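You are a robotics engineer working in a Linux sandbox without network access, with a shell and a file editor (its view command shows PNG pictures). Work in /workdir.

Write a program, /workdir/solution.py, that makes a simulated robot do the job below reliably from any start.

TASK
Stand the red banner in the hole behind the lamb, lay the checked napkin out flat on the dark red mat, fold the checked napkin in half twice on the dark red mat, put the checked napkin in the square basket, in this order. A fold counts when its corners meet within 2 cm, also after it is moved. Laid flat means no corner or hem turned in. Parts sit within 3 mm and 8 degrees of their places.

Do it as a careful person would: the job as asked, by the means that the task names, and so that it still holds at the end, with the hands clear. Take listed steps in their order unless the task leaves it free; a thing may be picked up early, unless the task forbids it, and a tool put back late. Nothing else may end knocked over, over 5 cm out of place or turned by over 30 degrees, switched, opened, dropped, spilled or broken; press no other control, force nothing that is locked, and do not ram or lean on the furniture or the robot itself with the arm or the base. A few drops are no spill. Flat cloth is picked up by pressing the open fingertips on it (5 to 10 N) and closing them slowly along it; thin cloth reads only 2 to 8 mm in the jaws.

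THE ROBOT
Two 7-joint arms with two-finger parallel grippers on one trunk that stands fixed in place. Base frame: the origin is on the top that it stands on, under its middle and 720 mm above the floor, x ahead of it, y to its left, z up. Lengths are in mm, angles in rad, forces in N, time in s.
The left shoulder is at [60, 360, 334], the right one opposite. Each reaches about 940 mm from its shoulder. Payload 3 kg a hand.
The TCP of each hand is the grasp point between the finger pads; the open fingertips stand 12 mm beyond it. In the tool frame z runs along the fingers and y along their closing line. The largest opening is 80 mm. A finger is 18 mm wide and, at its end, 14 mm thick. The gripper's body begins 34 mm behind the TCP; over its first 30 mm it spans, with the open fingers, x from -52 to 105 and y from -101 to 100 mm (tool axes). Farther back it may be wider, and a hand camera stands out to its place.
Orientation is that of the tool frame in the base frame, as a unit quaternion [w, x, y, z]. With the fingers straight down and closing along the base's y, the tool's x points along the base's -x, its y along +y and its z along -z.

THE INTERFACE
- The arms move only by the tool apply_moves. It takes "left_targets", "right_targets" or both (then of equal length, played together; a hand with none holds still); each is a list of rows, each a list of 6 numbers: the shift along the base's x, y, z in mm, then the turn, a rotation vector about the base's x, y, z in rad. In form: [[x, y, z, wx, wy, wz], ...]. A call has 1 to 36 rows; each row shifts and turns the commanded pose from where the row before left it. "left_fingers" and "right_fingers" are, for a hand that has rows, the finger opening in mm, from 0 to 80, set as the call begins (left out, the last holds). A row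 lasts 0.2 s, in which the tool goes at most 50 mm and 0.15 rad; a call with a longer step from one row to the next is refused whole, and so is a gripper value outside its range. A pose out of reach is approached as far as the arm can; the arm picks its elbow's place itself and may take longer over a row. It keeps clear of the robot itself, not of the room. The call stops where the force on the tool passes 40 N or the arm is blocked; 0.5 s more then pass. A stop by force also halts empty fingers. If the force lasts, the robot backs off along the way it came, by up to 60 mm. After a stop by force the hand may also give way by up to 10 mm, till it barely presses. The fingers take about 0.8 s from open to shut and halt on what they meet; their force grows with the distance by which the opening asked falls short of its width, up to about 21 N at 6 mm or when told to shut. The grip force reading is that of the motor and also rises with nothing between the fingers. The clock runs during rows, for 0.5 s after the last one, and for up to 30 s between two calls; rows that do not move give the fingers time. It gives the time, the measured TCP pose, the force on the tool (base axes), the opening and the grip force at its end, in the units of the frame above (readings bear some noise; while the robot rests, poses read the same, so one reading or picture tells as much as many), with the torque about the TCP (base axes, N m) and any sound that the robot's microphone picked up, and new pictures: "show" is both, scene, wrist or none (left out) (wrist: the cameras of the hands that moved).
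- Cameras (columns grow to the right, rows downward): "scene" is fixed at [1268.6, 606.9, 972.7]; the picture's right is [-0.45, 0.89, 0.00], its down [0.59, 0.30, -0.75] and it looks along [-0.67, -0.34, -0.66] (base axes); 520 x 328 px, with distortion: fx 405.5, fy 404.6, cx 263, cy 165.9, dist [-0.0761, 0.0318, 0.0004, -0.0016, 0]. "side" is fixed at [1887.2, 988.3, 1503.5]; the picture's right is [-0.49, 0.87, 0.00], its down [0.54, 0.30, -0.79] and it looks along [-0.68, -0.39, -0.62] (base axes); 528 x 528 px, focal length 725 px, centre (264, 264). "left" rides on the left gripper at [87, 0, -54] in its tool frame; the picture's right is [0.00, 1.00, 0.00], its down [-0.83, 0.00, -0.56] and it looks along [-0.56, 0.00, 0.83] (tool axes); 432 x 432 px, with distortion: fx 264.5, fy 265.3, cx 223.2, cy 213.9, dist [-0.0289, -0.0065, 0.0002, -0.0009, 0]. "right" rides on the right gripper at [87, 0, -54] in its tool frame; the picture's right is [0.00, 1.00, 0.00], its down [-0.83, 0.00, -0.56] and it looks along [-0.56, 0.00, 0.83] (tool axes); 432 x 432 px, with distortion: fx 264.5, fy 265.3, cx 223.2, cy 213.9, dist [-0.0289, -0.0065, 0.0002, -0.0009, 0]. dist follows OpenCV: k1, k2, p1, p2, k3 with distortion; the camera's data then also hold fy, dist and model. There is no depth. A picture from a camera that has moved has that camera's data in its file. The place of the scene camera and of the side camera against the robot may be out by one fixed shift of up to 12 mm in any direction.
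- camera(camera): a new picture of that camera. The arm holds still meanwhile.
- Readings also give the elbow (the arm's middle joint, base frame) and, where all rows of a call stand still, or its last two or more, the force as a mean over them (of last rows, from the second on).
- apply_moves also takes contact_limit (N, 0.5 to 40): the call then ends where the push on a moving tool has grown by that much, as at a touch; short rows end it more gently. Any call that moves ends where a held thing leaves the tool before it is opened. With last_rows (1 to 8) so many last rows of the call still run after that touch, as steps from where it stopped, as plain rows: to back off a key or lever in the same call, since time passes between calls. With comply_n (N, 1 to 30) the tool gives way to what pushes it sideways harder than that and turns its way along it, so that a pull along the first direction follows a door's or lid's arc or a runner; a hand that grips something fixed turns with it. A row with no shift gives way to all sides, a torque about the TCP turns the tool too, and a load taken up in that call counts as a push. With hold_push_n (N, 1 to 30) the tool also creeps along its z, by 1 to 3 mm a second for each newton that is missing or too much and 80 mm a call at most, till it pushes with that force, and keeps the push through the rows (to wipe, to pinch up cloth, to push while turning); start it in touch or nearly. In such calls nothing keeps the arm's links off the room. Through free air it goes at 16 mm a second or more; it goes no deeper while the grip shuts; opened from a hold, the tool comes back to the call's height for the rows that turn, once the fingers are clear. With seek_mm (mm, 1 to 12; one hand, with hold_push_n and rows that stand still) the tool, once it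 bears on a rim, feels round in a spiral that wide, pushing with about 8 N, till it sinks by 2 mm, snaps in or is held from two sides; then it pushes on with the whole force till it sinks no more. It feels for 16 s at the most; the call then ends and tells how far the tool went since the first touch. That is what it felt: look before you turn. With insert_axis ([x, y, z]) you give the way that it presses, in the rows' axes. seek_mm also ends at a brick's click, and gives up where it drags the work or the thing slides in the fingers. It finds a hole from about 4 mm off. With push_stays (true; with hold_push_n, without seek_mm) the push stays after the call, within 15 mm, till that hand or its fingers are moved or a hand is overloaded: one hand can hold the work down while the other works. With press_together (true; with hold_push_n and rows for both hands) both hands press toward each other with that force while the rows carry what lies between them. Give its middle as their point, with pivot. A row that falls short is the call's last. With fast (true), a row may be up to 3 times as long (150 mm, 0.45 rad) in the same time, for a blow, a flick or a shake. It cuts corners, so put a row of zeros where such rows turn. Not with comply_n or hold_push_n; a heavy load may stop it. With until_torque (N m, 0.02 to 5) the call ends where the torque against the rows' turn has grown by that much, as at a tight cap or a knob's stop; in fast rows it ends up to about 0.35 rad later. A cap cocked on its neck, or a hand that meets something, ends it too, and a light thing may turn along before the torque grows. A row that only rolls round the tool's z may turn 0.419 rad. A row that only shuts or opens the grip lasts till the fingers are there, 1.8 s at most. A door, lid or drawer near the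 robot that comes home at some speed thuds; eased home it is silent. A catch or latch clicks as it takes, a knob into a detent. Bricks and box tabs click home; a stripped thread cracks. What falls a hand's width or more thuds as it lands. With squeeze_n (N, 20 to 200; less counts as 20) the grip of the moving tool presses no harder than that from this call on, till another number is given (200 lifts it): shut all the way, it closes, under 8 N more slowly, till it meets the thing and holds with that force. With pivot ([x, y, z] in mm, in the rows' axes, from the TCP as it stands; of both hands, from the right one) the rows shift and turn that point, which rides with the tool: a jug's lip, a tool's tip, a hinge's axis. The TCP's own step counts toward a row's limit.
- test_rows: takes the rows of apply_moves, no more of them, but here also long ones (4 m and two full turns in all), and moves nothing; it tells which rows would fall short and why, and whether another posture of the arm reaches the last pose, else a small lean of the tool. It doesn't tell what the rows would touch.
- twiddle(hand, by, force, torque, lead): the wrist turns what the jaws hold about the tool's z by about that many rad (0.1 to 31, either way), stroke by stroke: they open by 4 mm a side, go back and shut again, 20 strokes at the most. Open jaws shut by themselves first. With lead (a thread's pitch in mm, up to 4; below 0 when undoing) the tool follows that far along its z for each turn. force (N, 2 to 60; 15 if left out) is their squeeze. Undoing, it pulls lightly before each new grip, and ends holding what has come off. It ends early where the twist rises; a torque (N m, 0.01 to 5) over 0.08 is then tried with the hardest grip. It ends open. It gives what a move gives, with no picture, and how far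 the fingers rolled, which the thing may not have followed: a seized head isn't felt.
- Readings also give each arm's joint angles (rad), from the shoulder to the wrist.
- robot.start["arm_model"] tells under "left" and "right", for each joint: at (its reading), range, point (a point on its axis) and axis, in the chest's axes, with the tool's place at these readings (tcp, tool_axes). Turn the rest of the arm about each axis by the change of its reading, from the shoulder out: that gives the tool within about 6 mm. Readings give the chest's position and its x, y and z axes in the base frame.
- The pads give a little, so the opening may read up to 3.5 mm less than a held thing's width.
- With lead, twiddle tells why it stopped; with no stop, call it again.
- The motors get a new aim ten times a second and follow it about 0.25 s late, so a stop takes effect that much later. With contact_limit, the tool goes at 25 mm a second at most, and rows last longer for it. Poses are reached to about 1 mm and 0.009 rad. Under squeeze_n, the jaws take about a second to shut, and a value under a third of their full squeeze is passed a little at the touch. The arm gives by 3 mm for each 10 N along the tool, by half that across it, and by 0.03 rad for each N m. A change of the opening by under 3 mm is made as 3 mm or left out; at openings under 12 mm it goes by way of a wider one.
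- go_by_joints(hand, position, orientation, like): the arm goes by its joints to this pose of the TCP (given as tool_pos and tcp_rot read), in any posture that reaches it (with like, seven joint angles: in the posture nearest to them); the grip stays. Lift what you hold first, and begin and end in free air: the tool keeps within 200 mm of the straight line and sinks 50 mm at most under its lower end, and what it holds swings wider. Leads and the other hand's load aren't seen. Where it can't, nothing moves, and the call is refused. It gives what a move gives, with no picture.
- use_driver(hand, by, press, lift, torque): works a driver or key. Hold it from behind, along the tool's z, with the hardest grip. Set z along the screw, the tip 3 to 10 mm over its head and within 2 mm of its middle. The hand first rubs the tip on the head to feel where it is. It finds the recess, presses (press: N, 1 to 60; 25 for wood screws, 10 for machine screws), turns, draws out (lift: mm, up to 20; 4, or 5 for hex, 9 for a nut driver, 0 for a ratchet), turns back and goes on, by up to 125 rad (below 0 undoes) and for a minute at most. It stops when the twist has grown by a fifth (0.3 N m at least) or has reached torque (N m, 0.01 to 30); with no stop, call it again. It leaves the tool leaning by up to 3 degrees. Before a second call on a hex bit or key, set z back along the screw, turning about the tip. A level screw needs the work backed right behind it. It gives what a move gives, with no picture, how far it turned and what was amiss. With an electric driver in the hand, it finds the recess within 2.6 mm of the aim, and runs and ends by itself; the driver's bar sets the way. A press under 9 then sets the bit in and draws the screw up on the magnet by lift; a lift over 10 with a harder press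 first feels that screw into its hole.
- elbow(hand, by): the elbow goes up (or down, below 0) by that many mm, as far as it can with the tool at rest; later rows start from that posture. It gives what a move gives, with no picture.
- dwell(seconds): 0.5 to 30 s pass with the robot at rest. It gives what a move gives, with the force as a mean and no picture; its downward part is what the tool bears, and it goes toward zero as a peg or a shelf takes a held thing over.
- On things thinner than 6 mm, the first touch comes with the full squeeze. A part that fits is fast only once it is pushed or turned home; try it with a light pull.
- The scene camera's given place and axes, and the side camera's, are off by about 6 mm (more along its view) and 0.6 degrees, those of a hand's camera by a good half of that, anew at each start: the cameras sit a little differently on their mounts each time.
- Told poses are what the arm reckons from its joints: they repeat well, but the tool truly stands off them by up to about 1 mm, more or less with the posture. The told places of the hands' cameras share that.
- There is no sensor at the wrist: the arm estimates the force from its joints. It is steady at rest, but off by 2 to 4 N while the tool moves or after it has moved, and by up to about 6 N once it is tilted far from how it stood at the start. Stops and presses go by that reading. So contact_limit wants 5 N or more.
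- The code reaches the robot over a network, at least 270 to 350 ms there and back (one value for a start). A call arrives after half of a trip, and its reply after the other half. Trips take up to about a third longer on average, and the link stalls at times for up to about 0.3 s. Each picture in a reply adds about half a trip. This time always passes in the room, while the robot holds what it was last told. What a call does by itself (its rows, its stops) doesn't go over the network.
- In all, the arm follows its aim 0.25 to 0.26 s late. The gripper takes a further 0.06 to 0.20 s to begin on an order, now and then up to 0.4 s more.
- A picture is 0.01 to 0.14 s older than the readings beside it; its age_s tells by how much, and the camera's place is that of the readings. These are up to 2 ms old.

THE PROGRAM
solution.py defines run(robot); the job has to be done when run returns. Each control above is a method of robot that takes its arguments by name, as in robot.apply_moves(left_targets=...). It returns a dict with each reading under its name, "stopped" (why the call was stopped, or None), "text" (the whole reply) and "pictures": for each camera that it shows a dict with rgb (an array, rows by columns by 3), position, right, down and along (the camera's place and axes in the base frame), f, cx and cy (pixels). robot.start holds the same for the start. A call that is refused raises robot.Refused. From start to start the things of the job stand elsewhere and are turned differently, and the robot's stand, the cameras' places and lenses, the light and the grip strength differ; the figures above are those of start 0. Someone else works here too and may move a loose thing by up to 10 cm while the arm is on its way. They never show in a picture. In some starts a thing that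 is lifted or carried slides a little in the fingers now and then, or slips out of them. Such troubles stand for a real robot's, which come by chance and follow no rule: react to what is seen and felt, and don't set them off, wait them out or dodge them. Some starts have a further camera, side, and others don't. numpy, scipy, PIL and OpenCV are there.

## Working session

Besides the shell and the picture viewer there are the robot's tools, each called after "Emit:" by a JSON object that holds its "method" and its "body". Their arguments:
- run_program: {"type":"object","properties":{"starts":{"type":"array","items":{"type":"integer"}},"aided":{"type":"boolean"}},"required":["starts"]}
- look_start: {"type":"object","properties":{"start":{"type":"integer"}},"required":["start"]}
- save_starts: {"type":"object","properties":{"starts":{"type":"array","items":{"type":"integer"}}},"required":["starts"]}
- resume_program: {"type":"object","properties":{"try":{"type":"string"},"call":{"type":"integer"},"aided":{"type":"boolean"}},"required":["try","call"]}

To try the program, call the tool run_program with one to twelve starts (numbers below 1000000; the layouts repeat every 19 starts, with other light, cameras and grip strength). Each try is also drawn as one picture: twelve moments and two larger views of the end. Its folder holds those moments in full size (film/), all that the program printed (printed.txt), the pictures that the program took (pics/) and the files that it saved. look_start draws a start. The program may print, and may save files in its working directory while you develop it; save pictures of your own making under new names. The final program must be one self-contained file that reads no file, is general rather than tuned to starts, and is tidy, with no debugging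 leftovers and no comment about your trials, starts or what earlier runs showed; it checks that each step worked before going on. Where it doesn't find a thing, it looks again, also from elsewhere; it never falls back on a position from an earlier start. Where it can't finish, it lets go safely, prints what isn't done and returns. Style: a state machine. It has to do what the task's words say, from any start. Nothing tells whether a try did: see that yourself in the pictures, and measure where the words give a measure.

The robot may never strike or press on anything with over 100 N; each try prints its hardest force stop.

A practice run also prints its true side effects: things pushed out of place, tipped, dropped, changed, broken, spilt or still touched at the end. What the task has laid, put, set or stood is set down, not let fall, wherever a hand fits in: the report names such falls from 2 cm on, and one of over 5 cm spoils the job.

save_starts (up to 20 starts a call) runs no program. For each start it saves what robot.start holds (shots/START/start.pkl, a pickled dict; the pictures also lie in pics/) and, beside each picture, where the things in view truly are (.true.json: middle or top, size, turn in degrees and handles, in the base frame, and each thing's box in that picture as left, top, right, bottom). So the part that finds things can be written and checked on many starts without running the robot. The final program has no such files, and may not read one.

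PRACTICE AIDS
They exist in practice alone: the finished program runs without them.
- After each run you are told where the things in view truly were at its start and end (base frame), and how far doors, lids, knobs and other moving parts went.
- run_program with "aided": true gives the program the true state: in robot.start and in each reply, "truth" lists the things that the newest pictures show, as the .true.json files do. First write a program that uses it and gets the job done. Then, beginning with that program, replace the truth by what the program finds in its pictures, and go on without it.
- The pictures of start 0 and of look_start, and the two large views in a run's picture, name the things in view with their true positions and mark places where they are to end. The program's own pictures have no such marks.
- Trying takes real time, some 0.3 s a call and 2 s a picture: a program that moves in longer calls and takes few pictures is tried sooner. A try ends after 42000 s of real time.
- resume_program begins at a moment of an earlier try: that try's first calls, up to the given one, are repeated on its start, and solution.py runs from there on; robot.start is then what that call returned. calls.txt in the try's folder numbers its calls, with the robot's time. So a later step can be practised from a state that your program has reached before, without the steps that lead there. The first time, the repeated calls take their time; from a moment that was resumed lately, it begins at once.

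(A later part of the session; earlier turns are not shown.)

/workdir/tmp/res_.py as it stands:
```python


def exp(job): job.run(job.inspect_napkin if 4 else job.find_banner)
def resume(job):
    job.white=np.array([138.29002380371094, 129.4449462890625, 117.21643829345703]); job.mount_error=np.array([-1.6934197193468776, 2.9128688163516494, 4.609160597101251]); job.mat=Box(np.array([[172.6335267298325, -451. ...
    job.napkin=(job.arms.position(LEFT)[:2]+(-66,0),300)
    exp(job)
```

```bash
cd /workdir; cat src/c_cloth.py; cat dev/x21.py; cat mk.sh; cat dev/log.py
```

```text
# ---------------------------------------------------------------- the napkin's shape

def left_of(direction):
    return np.array([-direction[1], direction[0]])


def deal(grips):
    """Which hand takes which of two grips, each a place and a closing direction."""
    return dict(zip(BOTH, sorted(grips, key=lambda grip: grip[0] @ heading(-55))))


class Corner:
    """A corner of an outline, with the directions of the hems that leave it."""

    def __init__(self, outline, index):
        self.index = index
        ahead, behind = (outline[(index + sign * np.arange(6, 32)) % len(outline)] for sign in (1, -1))
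        self.ahead, self.behind = (unit(arm[13:].mean(0) - arm[:13].mean(0)) for arm in (ahead, behind))
        self.angle = (bearing(self.behind) - bearing(self.ahead)) % 360
        self.inward = heading(bearing(self.ahead) + self.angle / 2)
        lines = np.c_[self.ahead, -self.behind]
        meet = ahead.mean(0) + self.ahead * np.linalg.lstsq(lines, behind.mean(0) - ahead.mean(0), rcond=None)[0][0]
        self.point = meet if norm(meet - outline[index]) < 7 else outline[index]


class Napkin:
    """The napkin's outline from above: anticlockwise points, a millimetre apart."""

    def __init__(self, outline, whole):
        self.whole = whole
        smooth = ndimage.gaussian_filter1d(outline, 2.0, axis=0, mode='wrap')
        self.outline = resample(np.r_[smooth, smooth[:1]], 1.0)
        self.share = area(self.outline) / NAPKIN_SIDE ** 2
        self.box = Box(self.outline)

    def corners(self):
        ahead, behind = (np.roll(self.outline, shift, 0) - self.outline for shift in (-20, 20))
        angle = np.degrees(np.arctan2(*behind.T[::-1]) - np.arctan2(*ahead.T[::-1])) % 360
        sharpest = angle == ndimage.minimum_filter1d(angle, 41, mode='wrap')
        return [Corner(self.outline, i) for i in np.flatnonzero(sharpest & (angle < 130))]

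    def corner_toward(self, direction):
        return Corner(self.outline, int(np.argmax(self.outline @ direction)))

    def stretch(self, first, second):
        """The outline from one corner on to another."""
        count = (second.index - first.index) % len(self.outline) + 1
        return np.roll(self.outline, -first.index, 0)[:count]

    def side(self, facing):
        """The side whose outward bearing is nearest to facing, a multiple of 90 degrees."""
        return Side(self, *(self.corner_toward(heading(self.box.yaw + facing + turn)) for turn in (-45, 45)))

    def sides(self):
        return [self.side(facing) for facing in (0, 90, 180, 270)]

    def best_hem(self, facing):
        """The stretch within reach that looks most like a whole hem and faces that way, or None."""
        sides = [Side(self, a, b) for a, b in permutations(self.corners(), 2)]
        hems = [s for s in sides if 200 < s.length < 320 and s.flaw() < 140 * self.share
                and all(can_press(hand, place) for hand, (place, _) in deal(s.corner_grips()).items())]
        return min(hems, default=None, key=lambda s: s.flaw() - 25 * heading(s.facing) @ heading(facing))

    def diagonal(self):
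        """Grips for two corners that lie so far apart that they are opposite ones, or None."""
        first, second = (self.corner_toward(sign * self.box.axes[np.argmax(self.box.size)]) for sign in (1, -1))
        grips = [(c.point + 32 * c.inward, left_of(c.inward)) for c in (first, second)]
        in_reach = all(can_press(hand, place) for hand, (place, _) in deal(grips).items())
        return grips if in_reach and norm(first.point - second.point) > 365 else None

    def is_flat(self):
        return self.share > 0.925 and all(s.length > 282 and s.bend < 16 for s in self.sides())

    def is_folded(self, times):
        short, long = np.sort(self.box.size)
        if times == 1:
            return 0.46 < self.share < 0.54 and short < 175 and 285 < long < 325
        return 0.21 < self.share < 0.3 and long < 180


class Side:
    """The part of a napkin's outline between two of its corners."""

    def __init__(self, napkin, first, second):
        self.first, self.second = first, second
        self.points = napkin.stretch(first, second)
        self.length = norm(second.point - first.point)
        self.along = unit(second.point - first.point)
        self.facing = bearing(self.along) - 90
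        self.bend = float(np.abs((self.points - first.point) @ left_of(self.along)).max())

    def flaw(self):
        """How unlike a whole hem with two square corners this side is."""
        skew = sum(max(abs(corner.angle - 90) - 20, 0) for corner in (self.first, self.second))
        return abs(self.length - NAPKIN_SIDE) + abs(len(self.points) - NAPKIN_SIDE) + self.bend + skew

    def middle_grip(self, inset, onward=0.0):
        """A place set in from the side's middle, and the side's direction there."""
        run = (self.points - self.first.point) @ self.along - onward
        a, b = (self.points[np.argmin(np.abs(run - self.length / 2 - reach))] for reach in (-30, 30))
        return (a + b) / 2 + inset * left_of(unit(b - a)), unit(b - a)

    def corner_grips(self, depth=33.0, inset=12.0):
        """For each end, a place on the adjoining side and a closing direction across this one."""
        ends = ((self.first.point, self.first.behind, self.first.ahead),
                (self.second.point, self.second.ahead, self.second.behind))
        return [(point + depth * adjoining + inset * own, unit(adjoining + left_of(self.along)))
                for point, adjoining, own in ends]


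def find_napkin(view, grounds, z, half=340, cell=1.0):
    """The napkin, or None. On the grounds' warm colours all of it shows, elsewhere its blue checks do."""
    plan = Plan(view, at(view.origin, z), half, cell)
    r, _, b = channels(plan.rgb)
    on_ground = np.any([plan.within(ground.corners(-10)) for ground in grounds if ground], 0)
    checks = plan.closed(is_blue(plan.rgb) & plan.seen, 22)
    cloth = plan.opened(np.where(on_ground, (b > 0.8 * r) & plan.seen, checks), 5)
    for outline in plan.outlines(cloth)[:4]:
        inside = plan.within(outline)
        if area(outline) > 5000 and checks[inside].mean() > 0.6 and np.percentile(r[inside], 85) > 0.5:
            rim = ndimage.binary_dilation(inside, iterations=3)
            return Napkin(outline, whole=bool(plan.seen[rim].all()))
    return None

def exp(job):
    arms=job.arms; STATE[0]='x'; DEV['pics']=['x']; G=DEV.get
    p=arms.position(LEFT)[:2].copy(); back=heading(28)
    def say(t): print(t,_nap()[4:],'F%d'%arms.force(LEFT)[2],'z%.1f'%arms.position(LEFT)[2])
    arms.go(LEFT,at(p+10*back,66),tool(28,5),step=15); say('free')
    for d,z,w in G('pats'):
        arms.follow({LEFT:[(at(p+d*back,66),None),(None,None),(None,None),(None,None)]},fingers=12)
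        arms.follow({LEFT:[(at(p+d*back,z+8),None),(at(p+d*back,z),None),(None,None)]},step=[10,2,1]); say('down')
        arms.set_fingers([LEFT],w)
        arms.go(LEFT,at(p+d*back,66),step=15); say('up')
#!/bin/sh
# mk.sh 'DEV dict' [extra files]
cd /workdir; D="$1"; shift; { cat src/[a-z]_*.py; for f in "$@"; do cat $f; done; echo; echo "DEV = $D"; cat dev/log.py; } > solution.py; python3 -m py_compile solution.py


# ======== development only
import pickle, traceback, time
_F = open('log.txt', 'w')
def LOG(*a): print(*a, file=_F, flush=True)
TR = {}; KEEP = []; STATE = ['']; NCALL = [0]
def _nap():
    t = TR.get('checked napkin')
    if not t: return ''
    C = np.array(t['own_corners']); d = lambda i, j: norm(C[i] - C[j])
    if max(d(*k) for k in combinations(range(4),2))<90: return 'nap Q%d c1=%s top%d rel2,3,0 %s' % (max(d(*k) for k in combinations(range(4),2)), '%d,%d,%d' % tuple(C[1]), t['top_z'], ' '.join('(%d,%d,%d)' % tuple(C[i]-C[1]) for i in (2,3,0)))
    if max(d(0,3),d(1,2))<90: return 'nap H c0=%s c1=%s top%d 3-0 %s 2-1 %s' % ('%d,%d,%d' % tuple(C[0]), '%d,%d,%d' % tuple(C[1]), t['top_z'], '(%d,%d,%d)' % tuple(C[3]-C[0]), '(%d,%d,%d)' % tuple(C[2]-C[1]))
    return 'nap %s top%d open%.2f d01,23,03,12,02,13=%s' % (' '.join('%d,%d,%d' % tuple(p) for p in C), t['top_z'], t['lies_open'], [round(d(*k)) for k in ((0,1),(2,3),(0,3),(1,2),(0,2),(1,3))])
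def _short():
    t = TR.get('checked napkin')
    if not t: return ''
    C = np.array(t['own_corners']); D = sorted(round(norm(C[i] - C[j])) for i, j in combinations(range(4), 2))
    return '%.2f%s' % (t['lies_open'], '/%d' % D[-1] if D[-1] < 80 else '/%d,%d' % (D[0], D[1]) if D[1] < 60 else '')
_send = Arms.send
def send(self, rows, fingers=None, **o):
    if DEV.get('pics') and STATE[0] in DEV['pics']: o['show'] = 'both'
    before = self.reply
    try: _send(self, rows, fingers, **o)
    finally:
        Q = self.reply; NCALL[0] += 1
        LOG('  #%d t%.0f' % (NCALL[0], Q['t']), ' | '.join('%s %s F%s w%.1f' % (h[0], Q[h + '_tool_pos'], [round(f) for f in Q[h + '_wrist_force']], Q[h + '_gripper_width']) for h in rows), Q['stopped'] or '', *[l for l in Q['text'].split('\n') if 'sound' in l or 'short' in l])
        if Q is not before and Q.get('pictures'):
            for t in Q.get('truth') or []:
                if 'centre' in t and t['name'] in ('checked napkin', 'easter banner', 'plaster lamb', 'square basket', 'banner block', 'dark red mat'):
                    old = TR.get(t['name']); TR[t['name']] = t
                    if t['name'] == 'checked napkin':
                        if not old or old['own_corners'] != t['own_corners']: LOG('     ', _nap())
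                    elif not old or norm(np.subtract(old['centre'], t['centre'])) > 1.5: LOG('     ', t['name'], t['centre'], t['yaw'], t['tilt'], t['foot_top_z'])
            q = dict(Q); q['pictures'] = {k: v for k, v in Q['pictures'].items() if k == LEFT}; KEEP.append((NCALL[0], STATE[0], q))
Arms.send = send
_elbow = Arms.raise_elbow
def elbow(self, h):
    b = self.reply; _elbow(self, h)
    if b is not self.reply: NCALL[0] += 1; LOG('  #%d elbow' % NCALL[0], h, b[h + '_joint angles'][2], self.reply[h + '_joint angles'][2], self.reply[h + '_tool_pos'])
Arms.raise_elbow = elbow
class Stop(BaseException): pass
TRACE = []
def _wrap(name):
    f = getattr(Job, name)
    def g(self):
        if name in DEV.get('stop', ()) and self.visits[name] >= DEV['stop'][name]: raise Stop
        STATE[0] = name; LOG('==', name, 'after call', NCALL[0])
        pickle.dump({k: v for k, v in vars(self).items() if k in ('white', 'mount_error', 'hole', 'ball', 'steps_done')} | {'mat': self.mat and self.mat.corners()}, open('state.pkl', 'wb'))
        try: return f(self)
        finally:
            if name in ('inspect_napkin', 'check_basket') and isinstance(self.napkin, Napkin):
                n = self.napkin; LOG('   seen share %.3f' % n.share, 'box', n.box.size.round(), 'sides', [(round(s.length), round(s.bend), round(s.first.angle)) for s in n.sides()], 'corners', [s.first.point.round().tolist() for s in n.sides()])
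                TRACE.append('[%s]' % _short())
            elif name not in ('survey','take_banner','check_banner'): TRACE.append(name[:4])
    g.__name__ = name; setattr(Job, name, g)
for _n in [n for n in vars(Job) if n.split('_')[0] in ('survey', 'find', 'take', 'plant', 'inspect', 'fetch', 'spread', 'fold', 'tow', 'raise', 'shake', 'open', 'pat') or n in ('check_banner', 'check_basket')]: _wrap(_n)
CYCLE = [0]
def PAR(name, default):
    V = DEV.get('V', [{}]); return V[CYCLE[0] % len(V)].get(name, DEV.get(name, default))
if 'V' in DEV:
    class _Many(dict):
        def get(self, k, d=None): return 90 if k == 'inspect_napkin' else 5 + 4 * len(DEV['V'])
    Job.VISITS = _Many(); _check = Job.check_basket
    def check_basket(self):
        if DEV.get('side'): self.look_aslant(at(self.basket.centre-70*heading(28),15),150,118)
        try: _check(self)
        except Setback as e: TRACE.append('NOTOK')
        LOG('   cycle', CYCLE[0]); CYCLE[0] += 1
        return self.inspect_napkin if CYCLE[0] < len(DEV['V']) else None
    Job.check_basket = check_basket
def run(robot):
    job = Job(robot); t0 = time.time()
    try:
        if 'resume' in DEV: DEV['resume'](job)
        else: job.run()
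    except Stop: pass
    except Exception: print(traceback.format_exc()[-900:])
    print(*TRACE, 't=%.0f' % job.arms.reply['t'], 'real %.0f' % (time.time() - t0))
    pickle.dump((job.white, job.mount_error, job.mat and job.mat.corners(), KEEP), open('keep.pkl', 'wb'))
```

```bash
cd /workdir; sed -n 1,330p src/d_job.py
```

```text
# ---------------------------------------------------------------- the job

class Job:
    """The state machine. Each state is a method that returns the next state, or None at the end."""

    STEPS = ('stand the banner in the hole behind the lamb', 'lay the napkin out flat on the mat',
             'fold the napkin in half', 'fold the napkin in half again', 'put the napkin in the basket')
    VISITS = {'survey': 2, 'find_banner': 6, 'take_banner': 5, 'plant_banner': 5, 'inspect_napkin': 14}

    def __init__(self, robot):
        self.arms = Arms(robot)
        self.white = None
        self.mount_error = np.zeros(3)
        self.mat = self.basket = self.hole = self.ball = self.flag = self.napkin = None
        self.trailing = 0.0
        self.steps_done = 0
        self.visits = Counter()
        self.history = []

    def run(self, state=None):
        state, setbacks = state or self.survey, 0
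        while state:
            name = state.__name__
            self.visits[name] += 1
            self.history.append(name)
            if self.visits[name] > self.VISITS.get(name, 5) or setbacks > 3:
                print(f'Giving up: {name} does not succeed.')
                break
            try:
                state, setbacks = state(), 0
            except Setback as setback:
                print(f'{name}: {setback}')
                self.let_go()
                setbacks += 1
                state = self.survey if name == 'survey' else self.inspect_napkin if self.steps_done else self.find_banner
        for step in self.STEPS[self.steps_done:]:
            print(f'Not done: {step}.')

    def let_go(self):
        """Set down what the hands hold and take them clear."""
        arms = self.arms
        shut = [h for h in BOTH if arms.opening(h) < 15]
        with suppress(Setback):
            if self.steps_done and shut and all(self.mat.holds(arms.position(h)[:2]) for h in shut):
                arms.follow({h: [(at(arms.position(h), min(arms.position(h)[2], 45)), None)] for h in shut}, step=20)
        for opening, height in ((44, 90), (80, TRAVEL_Z)):
            with suppress(Setback):
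                arms.set_fingers(BOTH, opening)
            with suppress(Setback):
                arms.rise(BOTH, height)
        for hand in BOTH:
            arms.untwist(hand)

    # ---- looking

    def view(self):
        return View(self.arms.reply, self.white, self.mount_error)

    def look_from(self, camera, yaw, pitch):
        rotation = tool(yaw, pitch)
        self.arms.travel(LEFT, camera - rotation @ CAMERA_IN_TOOL, rotation, fingers=80, picture=True)
        return self.view()

    def look_down(self, place, height, yaw=0.0, pitch=CAMERA_TILT):
        return self.look_from(at(place, height), yaw, pitch)

    def look_aslant(self, point, distance, yaw):
        tilt = np.radians(CAMERA_TILT)
        return self.look_from(point + distance * at(-np.sin(tilt) * heading(yaw), np.cos(tilt)), yaw, 0)

    def search(self, what, find, first=None):
        """Look over the table from one place after another until find succeeds."""
        middle = -150.0 if self.mat is None else self.mat.centre[1]
        places = [(440, middle + 480), (540, middle + 380), (420, middle + 250), (440, middle), (400, middle + 600)]
        for place in ([] if first is None else [first]) + places:
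            found = find(self.look_down(place, 520))
            if found is not None:
                return found
        raise Setback(f'{what} is not to be seen')

    def rest_right_arm(self):
        if norm(self.arms.aim[RIGHT][0] - RIGHT_REST) > 20:
            self.arms.travel(RIGHT, RIGHT_REST, tool())

    def survey(self):
        """Learn the light, the mat's place and how the camera sits on the hand."""
        self.rest_right_arm()
        self.white = np.ones(3)
        self.white = self.search('the table', table_colour)
        mat = find_mat(self.view()) or self.search('the mat', find_mat)
        place = np.array([mat.centre[0], mat.corners()[:, 1].max() - MAT_SIZE[1] / 2])
        for aside in (80, 20, -40):
            error = find_mount_error(self.look_down(place + (-20, aside), 220))
            if error is not None:
                self.mount_error = self.mount_error + error
                break
        else:
            raise Setback('the finger pads do not show against the mat')
        for height in (520, 570):
            self.mat = find_mat(self.look_down(place + (0, 40), height))
            if self.mat and np.abs(self.mat.size - MAT_SIZE).max() < 40:
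                return self.find_banner
            place = self.mat.centre if self.mat else place
        raise Setback('the mat does not show whole')

    # ---- the banner

    def outward(self, place):
        return bearing(place[:2] - SHOULDER[LEFT])

    def locate_hole(self, lamb):
        for turn, out in ((0, 50), (-40, 90), (30, 20)):
            yaw = self.outward(lamb)
            hole = find_hole(self.look_down(lamb[:2] + out * heading(yaw), 290, yaw + turn))
            if hole is not None:
                return hole
        raise Setback('the hole behind the lamb is not to be seen')

    def locate_upright_banner(self, place):
        """The ball and the flag's bearing of a banner that stands at about this place, or None."""
        views = []
        for turn in (20, -50, -90, 55):
            views.append(self.look_near(at(place, CROSS_HEIGHT), self.outward(place) + turn))
            ball = find_ball(views, place)
            flag = None if ball is None else find_flag(views, ball)
            if flag is not None:
                return ball, flag
        return None

    def look_near(self, point, yaw):
        return self.look_from(point + at(-90 * heading(yaw), 180), yaw, 15)

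    def find_banner(self):
        lamb = self.search('the lamb', find_lamb)
        block = find_block(self.view())
        if block is None:
            block = self.search("the banner's block", find_block)
        self.hole = self.locate_hole(lamb)
        found = self.locate_upright_banner(block)
        if found is None:
            raise Setback('the banner does not stand in its block')
        self.ball, self.flag = found
        return self.take_banner

    def take_banner(self):
        """Grip the pole just under its ball, the flag between the fingers, and draw it out."""
        arms = self.arms
        yaw = nearest_turn(self.flag, self.outward(self.ball) - 45, 180)
        axis = unit(at(np.tan(np.radians(BLOCK_LEAN)) * heading(self.flag), 1))
        rotation = turn_onto(UP, axis) @ tool(yaw, POLE_PITCH)
        arms.travel(LEFT, self.ball + 40 * axis, rotation, fingers=44, picture=True)
        view = self.view()
        spots = yellow_spots(view, self.ball, self.ball[2], 6)
        if not spots:
            raise Setback('the banner is no longer where it was')
        ball = view.on_level(spots[0], self.ball[2])
        arms.follow({LEFT: [(ball - GRIP_BELOW_BALL * axis, None), (None, None)]}, step=15, picture=True)
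        view = self.view()
        seen = find_held_ball(view)
        if seen is None or norm(seen - view.pixel(ball)) > 25:
            raise Setback('the banner is not between the fingers')
        arms.set_fingers([LEFT], 0)
        if not 5 < arms.opening(LEFT) < 12:
            raise Setback('the fingers did not close on the pole')
        arms.shift({LEFT: 60 * axis}, step=10)
        return self.plant_banner

    def plant_banner(self):
        """Bring the pole's foot over the hole by sight and lower it until it bears."""
        arms = self.arms
        rotation = tool(self.outward(self.hole), POLE_PITCH)
        hover = at(self.hole, HOLE_TOP + POLE_LENGTH - GRIP_BELOW_BALL + 42)
        arms.follow({LEFT: [(hover + 6 * UP, rotation), (hover, None), (None, None)]}, step=30, picture=True)
        for _ in range(6):
            view = self.view()
            pole, hole = find_held_pole(view), find_hole(view)
            if pole is None or hole is None:
                raise Setback('the pole or the hole does not show')
            self.hole = hole
            foot, axis = pole
            if angle_between(axis, UP) > 3 or norm((hole - foot)[:2]) > 8:
                turn = turn_onto(axis, UP)
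                arms.follow({LEFT: [(hole + 42 * UP + turn @ (view.tool_position - foot), turn @ view.tool_rotation),
                                    (None, None)]}, step=15, picture=True)
                continue
            arms.shift({LEFT: hole + 5 * UP - foot}, step=10)
            sunk = self.lower_until_touch(HOLE_DEPTH + 9) - 5
            if sunk > HOLE_DEPTH - 6:
                arms.shift({LEFT: 2 * UP})
                arms.set_fingers([LEFT], 44)
                arms.shift({LEFT: 60 * UP}, step=15)
                return self.check_banner
            arms.follow({LEFT: [(view.tool_position, None), (None, None)]}, step=10, picture=True)
        raise Setback('the pole does not go into the hole')

    def lower_until_touch(self, depth):
        """Lower the left hand slowly until it meets something; returns how far it went."""
        top = self.arms.position(LEFT)[2]
        try:
            self.arms.send({LEFT: [[0, 0, -depth / 30, 0, 0, 0]] * 30}, contact_limit=7)
        except Setback:
            pass
        position, rotation = self.arms.aim[LEFT]
        self.arms.aim[LEFT] = (at(position, self.arms.position(LEFT)[2]), rotation)
        return top - self.arms.position(LEFT)[2]

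    def check_banner(self):
        found = self.locate_upright_banner(self.hole)
        if found is None or angle_between(found[0] - self.hole + HOLE_DEPTH * UP, UP) > 8:
            raise Setback('the banner does not stand in the hole')
        self.ball = found[0]
        self.steps_done = 1
        return self.inspect_napkin

    # ---- the napkin

    def locate_napkin(self):
        def from_afar(view):
            return find_napkin(view, [self.mat], MAT_TOP, 440, 2)

        napkin = self.napkin
        for attempt in range(4):
            if napkin is None:
                napkin = self.search('the napkin', from_afar)
            place, size = (napkin.box.centre, norm(napkin.box.size)) if isinstance(napkin, Napkin) else napkin
            height = np.clip(0.9 * size + 60 * attempt, 290, 480)
            out = place - (25 * attempt, 0) - SHOULDER[LEFT]
            view = self.look_down(SHOULDER[LEFT] + min(norm(out), 660) * unit(out), height, 0, 18)
            napkin = find_napkin(view, [self.mat, self.basket], MAT_TOP + CLOTH)
            if napkin and napkin.whole and norm(napkin.box.centre - place) < 90:
                return napkin
        raise Setback('the napkin does not show whole')

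    def work_place(self):
        """Where on the mat both arms reach well."""
        x, y = self.mat.centre
        return np.array([np.clip(465, x - 75, x + 75), np.clip(-30, y - 110, y + 110)])

    def inspect_napkin(self):
        self.rest_right_arm()
        napkin = self.napkin = self.locate_napkin()
        self.steps_done, reached = 1, self.steps_done
        if not self.mat.holds(napkin.outline, 60):
            return self.shake_out_napkin if self.visits['fetch_napkin'] > 1 or self.basket else self.fetch_napkin
        if self.mat.holds(napkin.outline):
            if napkin.is_flat():
                self.steps_done = 2
                return self.fold_once
            if reached >= 2 and napkin.is_folded(1):
                self.steps_done = 3
                return self.fold_again
            if reached >= 3 and napkin.is_folded(2):
                self.steps_done = 4
                return self.tow_to_basket
        if napkin.best_hem(self.trailing) and self.history[-6:].count('spread_napkin') < 3:
            return self.spread_napkin
        if napkin.diagonal() and self.history[-2:].count('open_napkin') == 0:
            return self.open_napkin
        return self.shake_out_napkin

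    def press(self, poses, level, depth):
        """From just above, set the fingertips on cloth whose top lies at that level; the arm gives by depth."""
        arms, paths = self.arms, {}
        arms.follow({h: [(None, None)] * 2 for h in poses})
        arms.forget_aims(poses)
        for hand, (place, rotation) in poses.items():
            touch = level + 0.3 - min(rotation[2] @ (x, 0, 12) for x in (-9, 9))
            near = min(touch + 8, arms.position(hand)[2])
            paths[hand] = [(at(place, z), rotation) for z in (near, min(near, touch + 3), touch - depth, touch - depth)]
        arms.follow(paths, step=[16, 2.5, 0.8, 1])

    def pinch(self, poses, opening, level=MAT_TOP + CLOTH, depth=2.0, shift=None):
        """Press the open fingertips on the cloth and shut them along it."""
        arms = self.arms
        for hand, (place, rotation) in poses.items():
            arms.travel(hand, at(place, TRAVEL_Z), rotation, fingers=opening)
            arms.raise_elbow(hand)
        arms.follow({h: [(at(place, level + 50), None)] for h, (place, _) in poses.items()})
        self.press(poses, level, depth)
        if shift is not None:
            arms.move_jaws({h: shift for h in poses}, 0)
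        tremor = [[0.02 * (-1) ** i, 0, 0, 0, 0, 0] for i in range(6)]
        try:
            arms.send({h: tremor for h in poses}, 0)
        except Slipped:
            arms.set_fingers(poses, 0)

    def check_holding(self, hands):
        for hand in hands:
            if self.arms.opening(hand) < 1.2:
                raise Setback(f'the {hand} hand holds no cloth')

    def pinch_ridge(self, grips, opening):
        """Pinch up a ridge between two grips and lift it a little; over a short ridge the wrists lean apart."""
        grips = deal(grips)
        across = grips[RIGHT][0] - grips[LEFT][0]
        pitch = np.interp(norm(across), (215, 262), (-16, 0))
        self.pinch({hand: (place, tool(nearest_turn(bearing(closing) + 90, bearing(across) + turn, 180), pitch))
                    for turn, (hand, (place, closing)) in zip((0, 180), grips.items())}, opening)
        self.arms.rise(BOTH, 34, step=8)
        self.check_holding(BOTH)
        return Ridge(self.arms, norm(across), bearing(across), pitch)

    def ground(self, place):
        """The height of what the napkin lies on at a place."""
        return BASKET_FLOOR if self.basket and self.basket.holds(place) else MAT_TOP * self.mat.holds(place, 20)

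    def gather(self, corner, bite, rotation):
        """Shut the left hand's fingers on a corner from both sides, which takes all its layers."""
        place = corner.point + bite * corner.inward
        self.pinch({LEFT: (place, rotation)}, 80, self.ground(place), depth=1 if can_press(LEFT, place) else -1.5)

    def fetch_napkin(self):
        """Draw the napkin over the mat by one corner, which opens the hems that trail."""
        arms, napkin = self.arms, self.napkin
        corner = napkin.corner_toward(heading(-45))
        place = corner.point + 38 * corner.ahead + 20 * corner.behind
        level = self.ground(place) + CLOTH
        self.pinch({LEFT: (place, tool(nearest_turn(bearing(corner.ahead) - 90, -30, 180)))}, 50, level)
        arms.rise([LEFT], 50, step=10)
        self.check_holding([LEFT])
        y = self.mat.centre[1]
        arms.follow({LEFT: [((640, y + 200, 50), None), ((520, y + 20, 50), tool(-30)),
                            ((370, y - 90, 45), tool(-50)), ((380, y - 83, 22), None)]}, step=25)
        arms.set_fingers([LEFT], 30)
        self.napkin, self.trailing = (np.array([480, y + 50]), 450), 0
        return self.inspect_napkin
```

```bash
cd /workdir; sed -n 330,800p src/d_job.py
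```

```text
    def fingers_fit(self, corner):
        """Whether the open left hand can stand over a corner, clear of the basket's rim and the banner."""
        place = corner.point + 30 * corner.inward
        tips = [place + a * corner.inward + b * left_of(corner.inward) for a in (-12, 12) for b in (-54, 0, 54)]
        on_rim = self.basket and any(self.basket.holds(t, 6) for t in tips) and not self.basket.holds(tips, -10)
        return not on_rim and 300 < reach(LEFT, place) < MAX_REACH and norm(place - self.hole[:2]) > 150

    def shake_out_napkin(self):
        """Let the napkin hang from one corner and lay it out lengthwise, which shows the opposite corner."""
        arms, napkin = self.arms, self.napkin
        corners = list(filter(self.fingers_fit, napkin.corners()))
        corners = corners or list(filter(self.fingers_fit, map(napkin.corner_toward, heading(np.arange(8) * 45).T)))
        if not corners:
            raise Setback('no corner of the napkin can be reached')
        corner = min(corners, key=lambda c: c.inward @ heading(self.trailing) - 2 * can_press(LEFT, c.point))
        self.trailing += 100
        place = corner.point + 34 * corner.inward
        yaw = nearest_turn(bearing(corner.inward), easy_yaw(LEFT, place), 180)
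        if can_press(LEFT, place):
            self.pinch({LEFT: (place, tool(yaw))}, 40, self.ground(place) + CLOTH)
        else:
            self.gather(corner, 28, tool(yaw))
        arms.rise([LEFT], 50, step=10)
        self.check_holding([LEFT])
        y = max(-230, self.mat.centre[1] - 170)
        arms.follow({LEFT: [(at(place, 430), None), ((620, max(place[1], y + 280), 430), tool(-60)),
                            ((660, y + 580, 430), None), (None, None)]}, step=25)
        self.check_holding([LEFT])
        path = (660, 540, 380), (620, 300, 110), (570, 150, 45), (520, 0, 45), (523, 8, 24)
        arms.follow({LEFT: [((x, y + ahead, z), None) for x, ahead, z in path]}, step=25)
        arms.set_fingers([LEFT], 50)
        self.napkin, self.trailing = (np.array([560, y + 170]), 450), 80
        return self.inspect_napkin

    def open_napkin(self):
        """Hang the napkin from two opposite corners and lay it down as a triangle, which shows two hems."""
        ridge = self.pinch_ridge(self.napkin.diagonal(), 44)
        place = self.work_place()
        ridge.turn = -90
        self.lay_doubled(ridge, place - (70, 20), 0, 212)
        self.napkin, self.trailing = (place + (50, -20), 470), 180
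        return self.inspect_napkin

    def spread_napkin(self):
        """Hang the napkin from the two corners of one hem and draw it out over the mat."""
        arms, hem = self.arms, self.napkin.best_hem(self.trailing)
        ridge = self.pinch_ridge(hem.corner_grips(), 47)
        ridge.turn, facing = (-90, 0) if nearest_turn(hem.facing - ridge.turn, 0) > 0 else (0, -90)
        place = self.work_place()
        ridge.lead(place, facing, [(-30, 200), (-170, 310), (-170, 310)], step=25)
        self.check_holding(BOTH)
        ridge.lead(place, facing, [(-170, 270), (-125, 225), (45, 75), (108, 36), (98, 25), (100, 20), (100, 16),
                                   (112, 16)], step=[20, 20, 20, 20, 4, 2, 0.8, 4])
        arms.move_jaws({h: at(38 * heading(facing), 0) for h in BOTH}, 66)
        arms.rise(BOTH, TRAVEL_Z, step=25)
        self.napkin, self.trailing = (place, 425), facing + 180
        return self.inspect_napkin

    def lay_doubled(self, ridge, start, facing, drop=150.0):
        """Lift a ridge till both halves hang free, and lay them down together from start on."""
        ridge.turn = nearest_turn(0, ridge.turn, 90)
        self.arms.rise(BOTH, drop + 20, step=18)
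        ridge.lead(start, facing, [(0, drop + 20)] * 5, step=20)
        self.check_holding(BOTH)
        descent = drop * np.array([(0.07, 1.03), (0.47, 0.88), (0.8, 0.67), (1.1, 0.39)])
        ridge.lead(start, facing, [*descent, (drop + 45, 30), (drop + 65, 24), (drop + 75, PAR('zlay',22))],
                   step=[14] * 6 + [4])
        self.arms.move_jaws({h: at(PAR('fwd',10) * heading(facing), 0) for h in BOTH}, 28)
        self.arms.rise(BOTH, TRAVEL_Z, step=25)

    def fold_once(self):
        """Lift the napkin by the middles of two opposite hems and lay it down doubled."""
        ridge = self.pinch_ridge([self.napkin.side(facing).middle_grip(12) for facing in (0, 180)], 43)
        place = self.work_place()
        self.lay_doubled(ridge, place + (0, 145), -90)
        self.napkin, self.trailing = (place, 410), 90
        return self.inspect_napkin

    def fold_again(self):
        """Lift the strip by the middles of its long sides and lay it down doubled."""
        ridge = self.pinch_ridge([self.napkin.side(90).middle_grip(PAR('il',4)), self.napkin.side(270).middle_grip(PAR('ir',8))], 46)
        place = self.work_place()
        self.lay_doubled(ridge, place - (100, 0), 0)
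        self.napkin, self.trailing = (place + (60, 0), 220), 135
        return self.inspect_napkin

    def tow_to_basket(self):
        """Take the four corners together, tow the napkin round the banner's block and draw it in over the rim."""
        arms = self.arms
        basket = self.basket = self.search('the basket', find_basket)
        corner = self.napkin.corner_toward(heading(self.napkin.box.yaw + 135))
        self.gather(corner, PAR('bite',24), tool(bearing(corner.inward), PAR('p0',0)))
        arms.rise([LEFT], 26, step=4)
        self.check_holding([LEFT])
        start, entry = arms.aim[LEFT][0][:2], basket.yaw + 28

        def before(distance):
            return basket.centre + distance * heading(entry)

        gate = before(200)
        lane = [start, start + (-10, 30), start + (10, 60), start + (70, 70), (LANE_X - 40, start[1] + 80),
                (LANE_X, start[1] + 140), (LANE_X, gate[1] - 60), (LANE_X - 20, gate[1]), gate + (30, 8), gate]
        arms.follow({LEFT: [(at(p, 26), tool(course - 180, PAR('p0',0))) for p, course in towing(lane, bearing(-corner.inward))]},
                    step=16)
        self.check_holding([LEFT])
        descent = (165, 70), (90, 70), (40, 62), (-10, 50), (-50, 36), (-70, PAR('zend',20))
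        arms.follow({LEFT: [(at(before(distance), z), tool(entry, PAR('p1',5))) for distance, z in descent]}, step=10)
        arms.set_fingers([LEFT], PAR('open',44))
        arms.follow({LEFT: [(at(before(-60), 70), None), (at(before(0), 140), tool(entry, 20))]}, step=15)
        return self.check_basket

    def check_basket(self):
        self.basket = self.search('the basket', find_basket, first=self.basket.centre)
        self.napkin = (self.basket.centre, BASKET_SIDE)
        napkin = self.napkin = self.locate_napkin()
        if not (self.basket.holds(napkin.outline, -4) and napkin.is_folded(2)):
            raise Setback('the napkin does not lie folded in the basket')
        self.steps_done = 5
        return None


def run(robot):
    Job(robot).run()
```

```bash
cd /workdir; cat src/b_vision.py; cat dev/ed.py; cat dev/cs.py; cat dev/res.py
```

```text
# ---------------------------------------------------------------- pictures

class View:
    """A picture of the left hand's camera with its geometry; the table's grey has colour 1, 1, 1."""

    def __init__(self, reply, white, mount_error):
        picture = reply['pictures'][LEFT]
        w, x, y, z = reply['left_tcp_rot']
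        self.tool_rotation = Rotation.from_quat([x, y, z, w]).as_matrix()
        self.tool_position = np.array(reply['left_tool_pos'], float)
        self.origin = np.array(picture['position'], float) + self.tool_rotation @ mount_error
        self.axes = np.array([picture['right'], picture['down'], picture['along']], float)
        self.focal = picture['f']
        self.lens = np.array([[self.focal, 0, picture['cx']],
                              [0, picture.get('fy') or self.focal, picture['cy']], [0, 0, 1.0]])
        dist = picture.get('dist')
        self.dist = np.zeros(5) if dist is None else np.array(dist, float)
        self.rgb = cv2.GaussianBlur((np.asarray(picture['rgb']) / white).astype(np.float32), (0, 0), 0.6)
        self.clear = self._past_fingers(reply['left_gripper_width'])

    def _past_fingers(self, opening):
        """The pixels that the hand itself does not hide."""
        clear = np.ones(self.rgb.shape[:2], np.uint8)
        half = opening / 2 - 4
        tips = np.array([[11.0, -half, 13.0], [11.0, half, 13.0]]) @ self.tool_rotation.T
        (left, row), (right, _) = self.pixel(self.tool_position + tips).astype(int)
        clear[row:, :left] = clear[row:, right:] = clear[row + 115:] = 0
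        return clear

    def pixel(self, points):
        local = (np.asarray(points, float) - self.origin) @ self.axes.T
        depth = np.maximum(local[..., 2], 1e-3)
        x, y = np.clip(local[..., 0] / depth, -3, 3), np.clip(local[..., 1] / depth, -3, 3)
        k1, k2, p1, p2, k3 = self.dist
        r2 = np.minimum(x * x + y * y, 2.0)
        gain = 1 + r2 * (k1 + r2 * (k2 + r2 * k3))
        bent = np.stack([x * gain + 2 * p1 * x * y + p2 * (r2 + 2 * x * x),
                         y * gain + 2 * p2 * x * y + p1 * (r2 + 2 * y * y)], -1)
        return bent * np.diag(self.lens)[:2] + self.lens[:2, 2]

    def ray(self, pixels):
        pixels = np.asarray(pixels, float)
        flat = cv2.undistortPoints(pixels.reshape(-1, 1, 2), self.lens, self.dist).reshape(-1, 2)
        rays = np.c_[flat, np.ones(len(flat))] @ self.axes
        return (rays / np.linalg.norm(rays, axis=1, keepdims=True)).reshape(pixels.shape[:-1] + (3,))

    def on_level(self, pixels, z):
        rays = self.ray(pixels)
        return self.origin + rays * (z - self.origin[2]) / np.minimum(rays[..., 2:], -1e-3)

    def scale(self, point):
        """Pixels per mm at a point."""
        return self.focal / max((point - self.origin) @ self.axes[2], 1.0)

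    def sample(self, grid):
        """The colours at a grid of points, and which of the points are in clear view."""
        u, v = np.moveaxis(self.pixel(grid).astype(np.float32), -1, 0)
        return (cv2.remap(self.rgb, u, v, cv2.INTER_LINEAR),
                cv2.remap(self.clear, u, v, cv2.INTER_NEAREST) > 0)


class Plan:
    """A square of a view, redrawn from straight above at the level of its centre."""

    def __init__(self, view, centre, half, cell=1.0):
        self.low, self.cell = np.asarray(centre[:2], float) - half, cell
        ticks = np.arange(0, 2 * half, cell)
        x, y = np.meshgrid(ticks + self.low[0], ticks + self.low[1])
        self.rgb, self.seen = view.sample(np.dstack([x, y, np.full_like(x, centre[2])]))

    def disc(self, diameter):
        size = int(diameter / self.cell) | 1
        return cv2.getStructuringElement(cv2.MORPH_ELLIPSE, (size, size))

    def closed(self, mask, diameter):
        return cv2.morphologyEx(mask.astype(np.uint8), cv2.MORPH_CLOSE, self.disc(diameter)) > 0

    def opened(self, mask, diameter):
        return cv2.morphologyEx(mask.astype(np.uint8), cv2.MORPH_OPEN, self.disc(diameter)) > 0

    def within(self, polygon):
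        mask = np.zeros(self.seen.shape, np.uint8)
        return cv2.fillPoly(mask, [np.round((polygon - self.low) / self.cell).astype(np.int32)], 1) > 0

    def outlines(self, mask):
        """The outlines of a mask's patches in the base frame, anticlockwise, the largest first."""
        found = cv2.findContours(mask.astype(np.uint8), cv2.RETR_EXTERNAL, cv2.CHAIN_APPROX_NONE)[0]
        found = sorted(found, key=cv2.contourArea, reverse=True)
        return [c[::-1, 0] * self.cell + self.low for c in found]


class Box:
    """The smallest rectangle round an outline; size[0] runs along yaw, which lies near the base's x."""

    def __init__(self, outline):
        self.yaw = nearest_turn(cv2.minAreaRect(outline.astype(np.float32))[2], 0, 90)
        self.axes = np.array([heading(self.yaw), heading(self.yaw + 90)])
        local = outline @ self.axes.T
        self.size = local.max(0) - local.min(0)
        self.centre = (local.max(0) + local.min(0)) / 2 @ self.axes

    def corners(self, margin=0.0):
        signs = np.array([[-1, -1], [1, -1], [1, 1], [-1, 1]])
        return self.centre + signs * (self.size / 2 + margin) @ self.axes

    def holds(self, points, margin=0.0):
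        return bool((np.abs((points - self.centre) @ self.axes.T) <= self.size / 2 + margin).all())


def area(outline):
    return cv2.contourArea(outline.astype(np.float32))


def channels(rgb):
    return np.moveaxis(rgb, -1, 0)


def is_red(rgb):
    r, g, b = channels(rgb)
    return (g < 0.55 * r) & (b < 0.6 * r) & (r > 0.12)


def is_green(rgb):
    r, g, b = channels(rgb)
    return (g > 1.25 * r) & (g > 1.5 * b) & (g > r + 0.06)


def is_yellow(rgb, dimmest=0.5):
    r, g, b = channels(rgb)
    return (g > 0.52 * r) & (g < r) & (b < 0.36 * g) & (r > dimmest)


def is_wood(rgb):
    r, g, b = channels(rgb)
    return (g > 0.55 * r) & (g < 0.92 * r) & (b < 0.7 * r) & (r > 0.5)


def is_brown(rgb):
    r, g, b = channels(rgb)
    return (g > 0.5 * r) & (g < 0.87 * r) & (b < 0.78 * r) & (r < 0.75)


def is_blue(rgb):
    r, _, b = channels(rgb)
    return b > 1.2 * r + 0.04


def patches(mask, least):
    """The pixels (column, row) of each connected patch of a mask, the largest first."""
    labels, _ = ndimage.label(mask)
    found = []
    for number, (rows, columns) in enumerate(ndimage.find_objects(labels), 1):
        pixels = np.argwhere(labels[rows, columns] == number)[:, ::-1] + (columns.start, rows.start)
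        if len(pixels) >= least:
            found.append(pixels)
    return sorted(found, key=len, reverse=True)


def triangulate(sightings):
    """The point nearest to the rays of some (view, pixel) pairs, and by how much they miss it."""
    across = [(np.eye(3) - np.outer(v.ray(p), v.ray(p)), v.origin) for v, p in sightings]
    point = np.linalg.lstsq(sum(m for m, _ in across), sum(m @ o for m, o in across), rcond=None)[0]
    return point, max(norm(m @ (point - o)) for m, o in across)


def table_colour(view):
    """The colour of the grey table under the camera, or None."""
    plan = Plan(view, at(view.origin, 0), 260, 4)
    colours = plan.rgb[plan.seen]
    colours = colours[(colours.min(1) > 0.55 * colours.max(1)) & (colours.min(1) > 45)]
    if len(colours) < 500:
        return None
    return np.median(colours / colours[:, 1:2], 0) * np.percentile(colours[:, 1], 60)


def find_mount_error(view):
    """How far the camera sits from its told place, from the open black pads seen against the mat."""
    r, g, _ = channels(view.rgb)
    redness = r - g
    dark = (redness < 0.5 * np.median(redness[view.clear > 0])) & (g < 0.42)
    dark[:int(view.lens[1, 2]) + 40] = False
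    pads = patches(ndimage.binary_opening(dark, np.ones((5, 5))), 1200)
    if len(pads) != 2:
        return None
    first, second = view.ray(sorted((p.mean(0) for p in pads), key=lambda p: p[0])) @ view.tool_rotation
    far = np.linalg.lstsq(np.c_[-first, second], [0, PADS_APART, 0], rcond=None)[0]
    camera = (view.origin - view.tool_position) @ view.tool_rotation
    error = PADS_IN_TOOL - camera - (first * far[0] + second * far[1]) / 2
    return error if norm(error) < 18 else None


def find_mat(view):
    """The box round as much of the mat as the view shows, or None."""
    plan = Plan(view, at(view.origin, MAT_TOP), 480, 2)
    outlines = plan.outlines(plan.opened(is_red(plan.rgb) & plan.seen, 24))
    if not outlines or area(outlines[0]) < 22000:
        return None
    return Box(outlines[0])


def find_basket(view):
    plan = Plan(view, at(view.origin, BASKET_RIM), 440, 2)
    wood = plan.closed(plan.opened(is_wood(plan.rgb) & plan.seen, 4), 22)
    for outline in plan.outlines(plan.opened(ndimage.binary_fill_holes(wood), 50)):
        box = Box(outline)
        if np.abs(box.size - BASKET_SIDE).max() < 30:
            return box
    return None


def find_hole(view):
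    """The mouth of the hole, a black disc in the lamb's green base, or None."""
    green = is_green(view.rgb)
    brightness = view.rgb[..., 1]
    dark = brightness < 0.45 * ndimage.grey_closing(brightness, 19)
    rows, columns = np.indices(green.shape)
    for pixels in patches(dark & (view.clear > 0), 8):
        centre = pixels.mean(0)
        radius = HOLE_RADIUS * view.scale(view.on_level(centre, HOLE_TOP))
        if not 0.3 < len(pixels) / (np.pi * radius ** 2) < 1.8:
            continue
        for _ in range(3):
            distance = np.hypot(columns - centre[0], rows - centre[1])
            ring = (distance > radius + 1.5) & (distance < radius + 3)
            weight = np.clip(0.8 - brightness / max(np.median(brightness[ring]), 0.01), 1e-6, 0.6)
            centre = np.array(ndimage.center_of_mass(weight * (distance < radius + 2.5))[::-1])
        if green[ring].mean() > 0.65 and dark[ring].mean() < 0.05:
            return view.on_level(centre, HOLE_TOP)
    return None


def find_lamb(view):
    """Roughly where the lamb's green base is, or None."""
    plan = Plan(view, at(view.origin, HOLE_TOP), 440, 2)
    for outline in plan.outlines(plan.closed(is_green(plan.rgb) & plan.seen, 30)):
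        box = Box(outline)
        if area(outline) > 700 and box.size.max() < 150 and box.size.min() < 85:
            return box.centre
    return None


def find_block(view):
    """Roughly where the dark block is that the banner first stands in, or None."""
    plan = Plan(view, at(view.origin, BLOCK_TOP), 440, 2)
    solid = plan.opened(plan.closed(plan.opened(is_brown(plan.rgb) & plan.seen, 10), 16), 26)
    for outline in plan.outlines(solid):
        box = Box(outline)
        if area(outline) > 1300 and box.size.max() < 95:
            return box.centre
    return None


def yellow_spots(view, near, z, reach):
    """The small yellow patches that would lie within reach of a place if they were at height z."""
    spots = []
    for pixels in patches(is_yellow(view.rgb) & (view.clear > 0), 12):
        place = view.on_level(pixels.mean(0), z)
        if np.ptp(pixels, axis=0).max() / view.scale(place) < 34 and norm(place[:2] - near[:2]) < reach:
            spots.append(pixels.mean(0))
    return spots


def find_ball(views, near):
    """The ball on top of an upright banner that stands at about a given place, or None."""
    sightings = [(view, pixel) for view in views for pixel in yellow_spots(view, near, BALL_HEIGHT, 35)]
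    fits = [triangulate(pair) for pair in combinations(sightings, 2) if pair[0][0] is not pair[1][0]]
    fits = [(miss + 0.3 * abs(point[2] - BALL_HEIGHT), point) for point, miss in fits]
    miss, point = min(fits, key=lambda fit: fit[0], default=(np.inf, None))
    return point if miss < 3.5 else None


def find_flag(views, ball):
    """The bearing of an upright banner's flag, from the yellow cross on it, or None."""
    offsets = [(view.on_level(pixel, CROSS_HEIGHT) - ball)[:2]
               for view in views for pixel in yellow_spots(view, ball, CROSS_HEIGHT, CROSS_OUT + 7)
               if norm(pixel - view.pixel(ball)) > 1.5 * BALL_RADIUS * view.scale(ball)]
    offsets = [offset for offset in offsets if norm(offset) > CROSS_OUT - 7]
    return bearing(np.mean(offsets, 0)) if offsets else None


def find_held_ball(view):
    """The pixel of the ball of a banner between the fingers, or None."""
    yellow = is_yellow(view.rgb, dimmest=0.15)
    yellow[:int(view.pixel(view.tool_position)[1]) - 40] = False
    depth = ndimage.distance_transform_edt(ndimage.binary_fill_holes(yellow))
    if depth.max() < 12:
        return None
    return np.argwhere(depth > depth.max() - 1.5).mean(0)[::-1]


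def find_foot(view):
    """The pixel of the middle of a held pole's foot, seen against the lamb's base, or None."""
    r, g, b = channels(view.rgb)
    wood = np.minimum(r, 1.4 * g) - b
    column, row = view.pixel(view.tool_position + view.tool_rotation @ [9, 0, 16]).astype(int)
    strip = np.zeros(wood.shape, bool)
    strip[:row, column - 26:column + 27] = True
    poles = [p for p in patches(strip & (wood > 0.3), 300) if p[:, 1].max() > row - 25]
    if not poles:
        return None
    top = poles[0][:, 1].min()
    middle = int(round(poles[0][poles[0][:, 1] < top + 8, 0].mean()))
    if top < 8:
        return None
    across = wood[top + 4:top + 9, middle - 9:middle + 10].mean(0)
    weight = np.clip(across / across.max() - 0.35, 0, 0.3)
    along = wood[top - 6:top + 7, middle - 1:middle + 2].mean(1)
    behind, level = along[:3].mean(), along[-3:].mean()
    if level < behind + 0.15 or weight[0] + weight[-1] > 0.2:
        return None
    end = top + 6.5 - np.clip((along - behind) / (level - behind) * 2 - 0.5, 0, 1).sum()
    radius = POLE_RADIUS * view.scale(view.tool_position - (POLE_LENGTH - GRIP_BELOW_BALL) * UP)
    return np.array([middle + weight @ np.arange(-9, 10) / weight.sum(), end + radius])


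def find_held_pole(view):
    """The foot and the upward axis of a pole that runs through the TCP, or None."""
    ball_pixel, foot_pixel = find_held_ball(view), find_foot(view)
    if ball_pixel is None or foot_pixel is None:
        return None
    to_ball, to_foot = view.ray([ball_pixel, foot_pixel])
    axis = UP
    for _ in range(8):
        ball = to_ball * np.linalg.lstsq(np.c_[to_ball, -axis], view.tool_position - view.origin, rcond=None)[0][0]
        along = ball @ to_foot
        foot = to_foot * (along + np.sqrt(max(POLE_LENGTH ** 2 - ball @ ball + along ** 2, 0)))
        axis = unit(ball - foot)
    return view.origin + foot, axis
A,B,C,D=('/workdir/src/'+n for n in ('a_core.py','b_vision.py','c_cloth.py','d_job.py'))
def sub(f,a,b):
    s=open(f).read(); assert s.count(a)==1,(f,a,s.count(a)); open(f,'w').write(s.replace(a,b))
def span(f,a,z,b):
    s=open(f).read(); i=s.index(a); j=s.index(z,i+1); open(f,'w').write(s[:i]+b+s[j:])
# cs.py RUN: corner offsets at each stage
from k import *
for run in sys.argv[1:]:
  for s in starts(int(run)):
    k=K(int(run),s); out=[]; last=None
    for n,st,q in k.keep:
        t=thing(q,'checked napkin')
        if st not in ('inspect_napkin','check_basket') or not t or t['own_corners']==last: continue
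        last=t['own_corners']; C=np.array(last); D=sorted(norm(C[i]-C[j]) for i,j in combinations(range(4),2))
        N=find_napkin(View(q,k.white,k.err),[k.mat],5.3); sz='' if N is None else '%dx%d'%tuple(N.box.size)
        f=lambda v:'(%d,%d,%d)'%tuple(v)
        if D[-1]<70:
            sg=np.array([-1,-1,1]) if st=='check_basket' else 1
            out.append('Q%d %s '%(D[-1],sz)+''.join(f((C[i]-C[1])*sg) for i in (2,3,0)))
        elif D[1]<50: out.append('H %s '%sz+f(C[3]-C[0])+f(C[2]-C[1]))
        elif t['lies_open']>.9: out.append('F%.2f/%.3f'%(t['lies_open'],N.share))
    print(s,' | '.join(out))
# res.py RUN START steps_done 'DEV extras' [files]: builds a solution that resumes with exp(job) (default: run from inspect_napkin)
import sys,pickle,subprocess,numpy as np
run,start,done=map(int,sys.argv[1:4]); w,e,mat,_=pickle.load(open('/workdir/runs/%03d_start%d/keep.pkl'%(run,start),'rb'))
open('/workdir/tmp/res_.py','w').write(f'''

def exp(job): job.run(job.inspect_napkin if {done} else job.find_banner)
def resume(job):
    job.white=np.array({w.tolist()}); job.mount_error=np.array({e.tolist()}); job.mat=Box(np.array({mat.tolist()})); job.steps_done={done}; job.hole=np.array({pickle.load(open('/workdir/runs/%03d_start%d/state.pkl'%(run,start),'rb'))['hole'].tolist()})
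    job.napkin=(job.arms.position(LEFT)[:2]+(-66,0),300)
    exp(job)
''')
subprocess.run(['/workdir/mk.sh',"{'resume':resume,%s}"%sys.argv[4],'tmp/res_.py']+sys.argv[5:])
```

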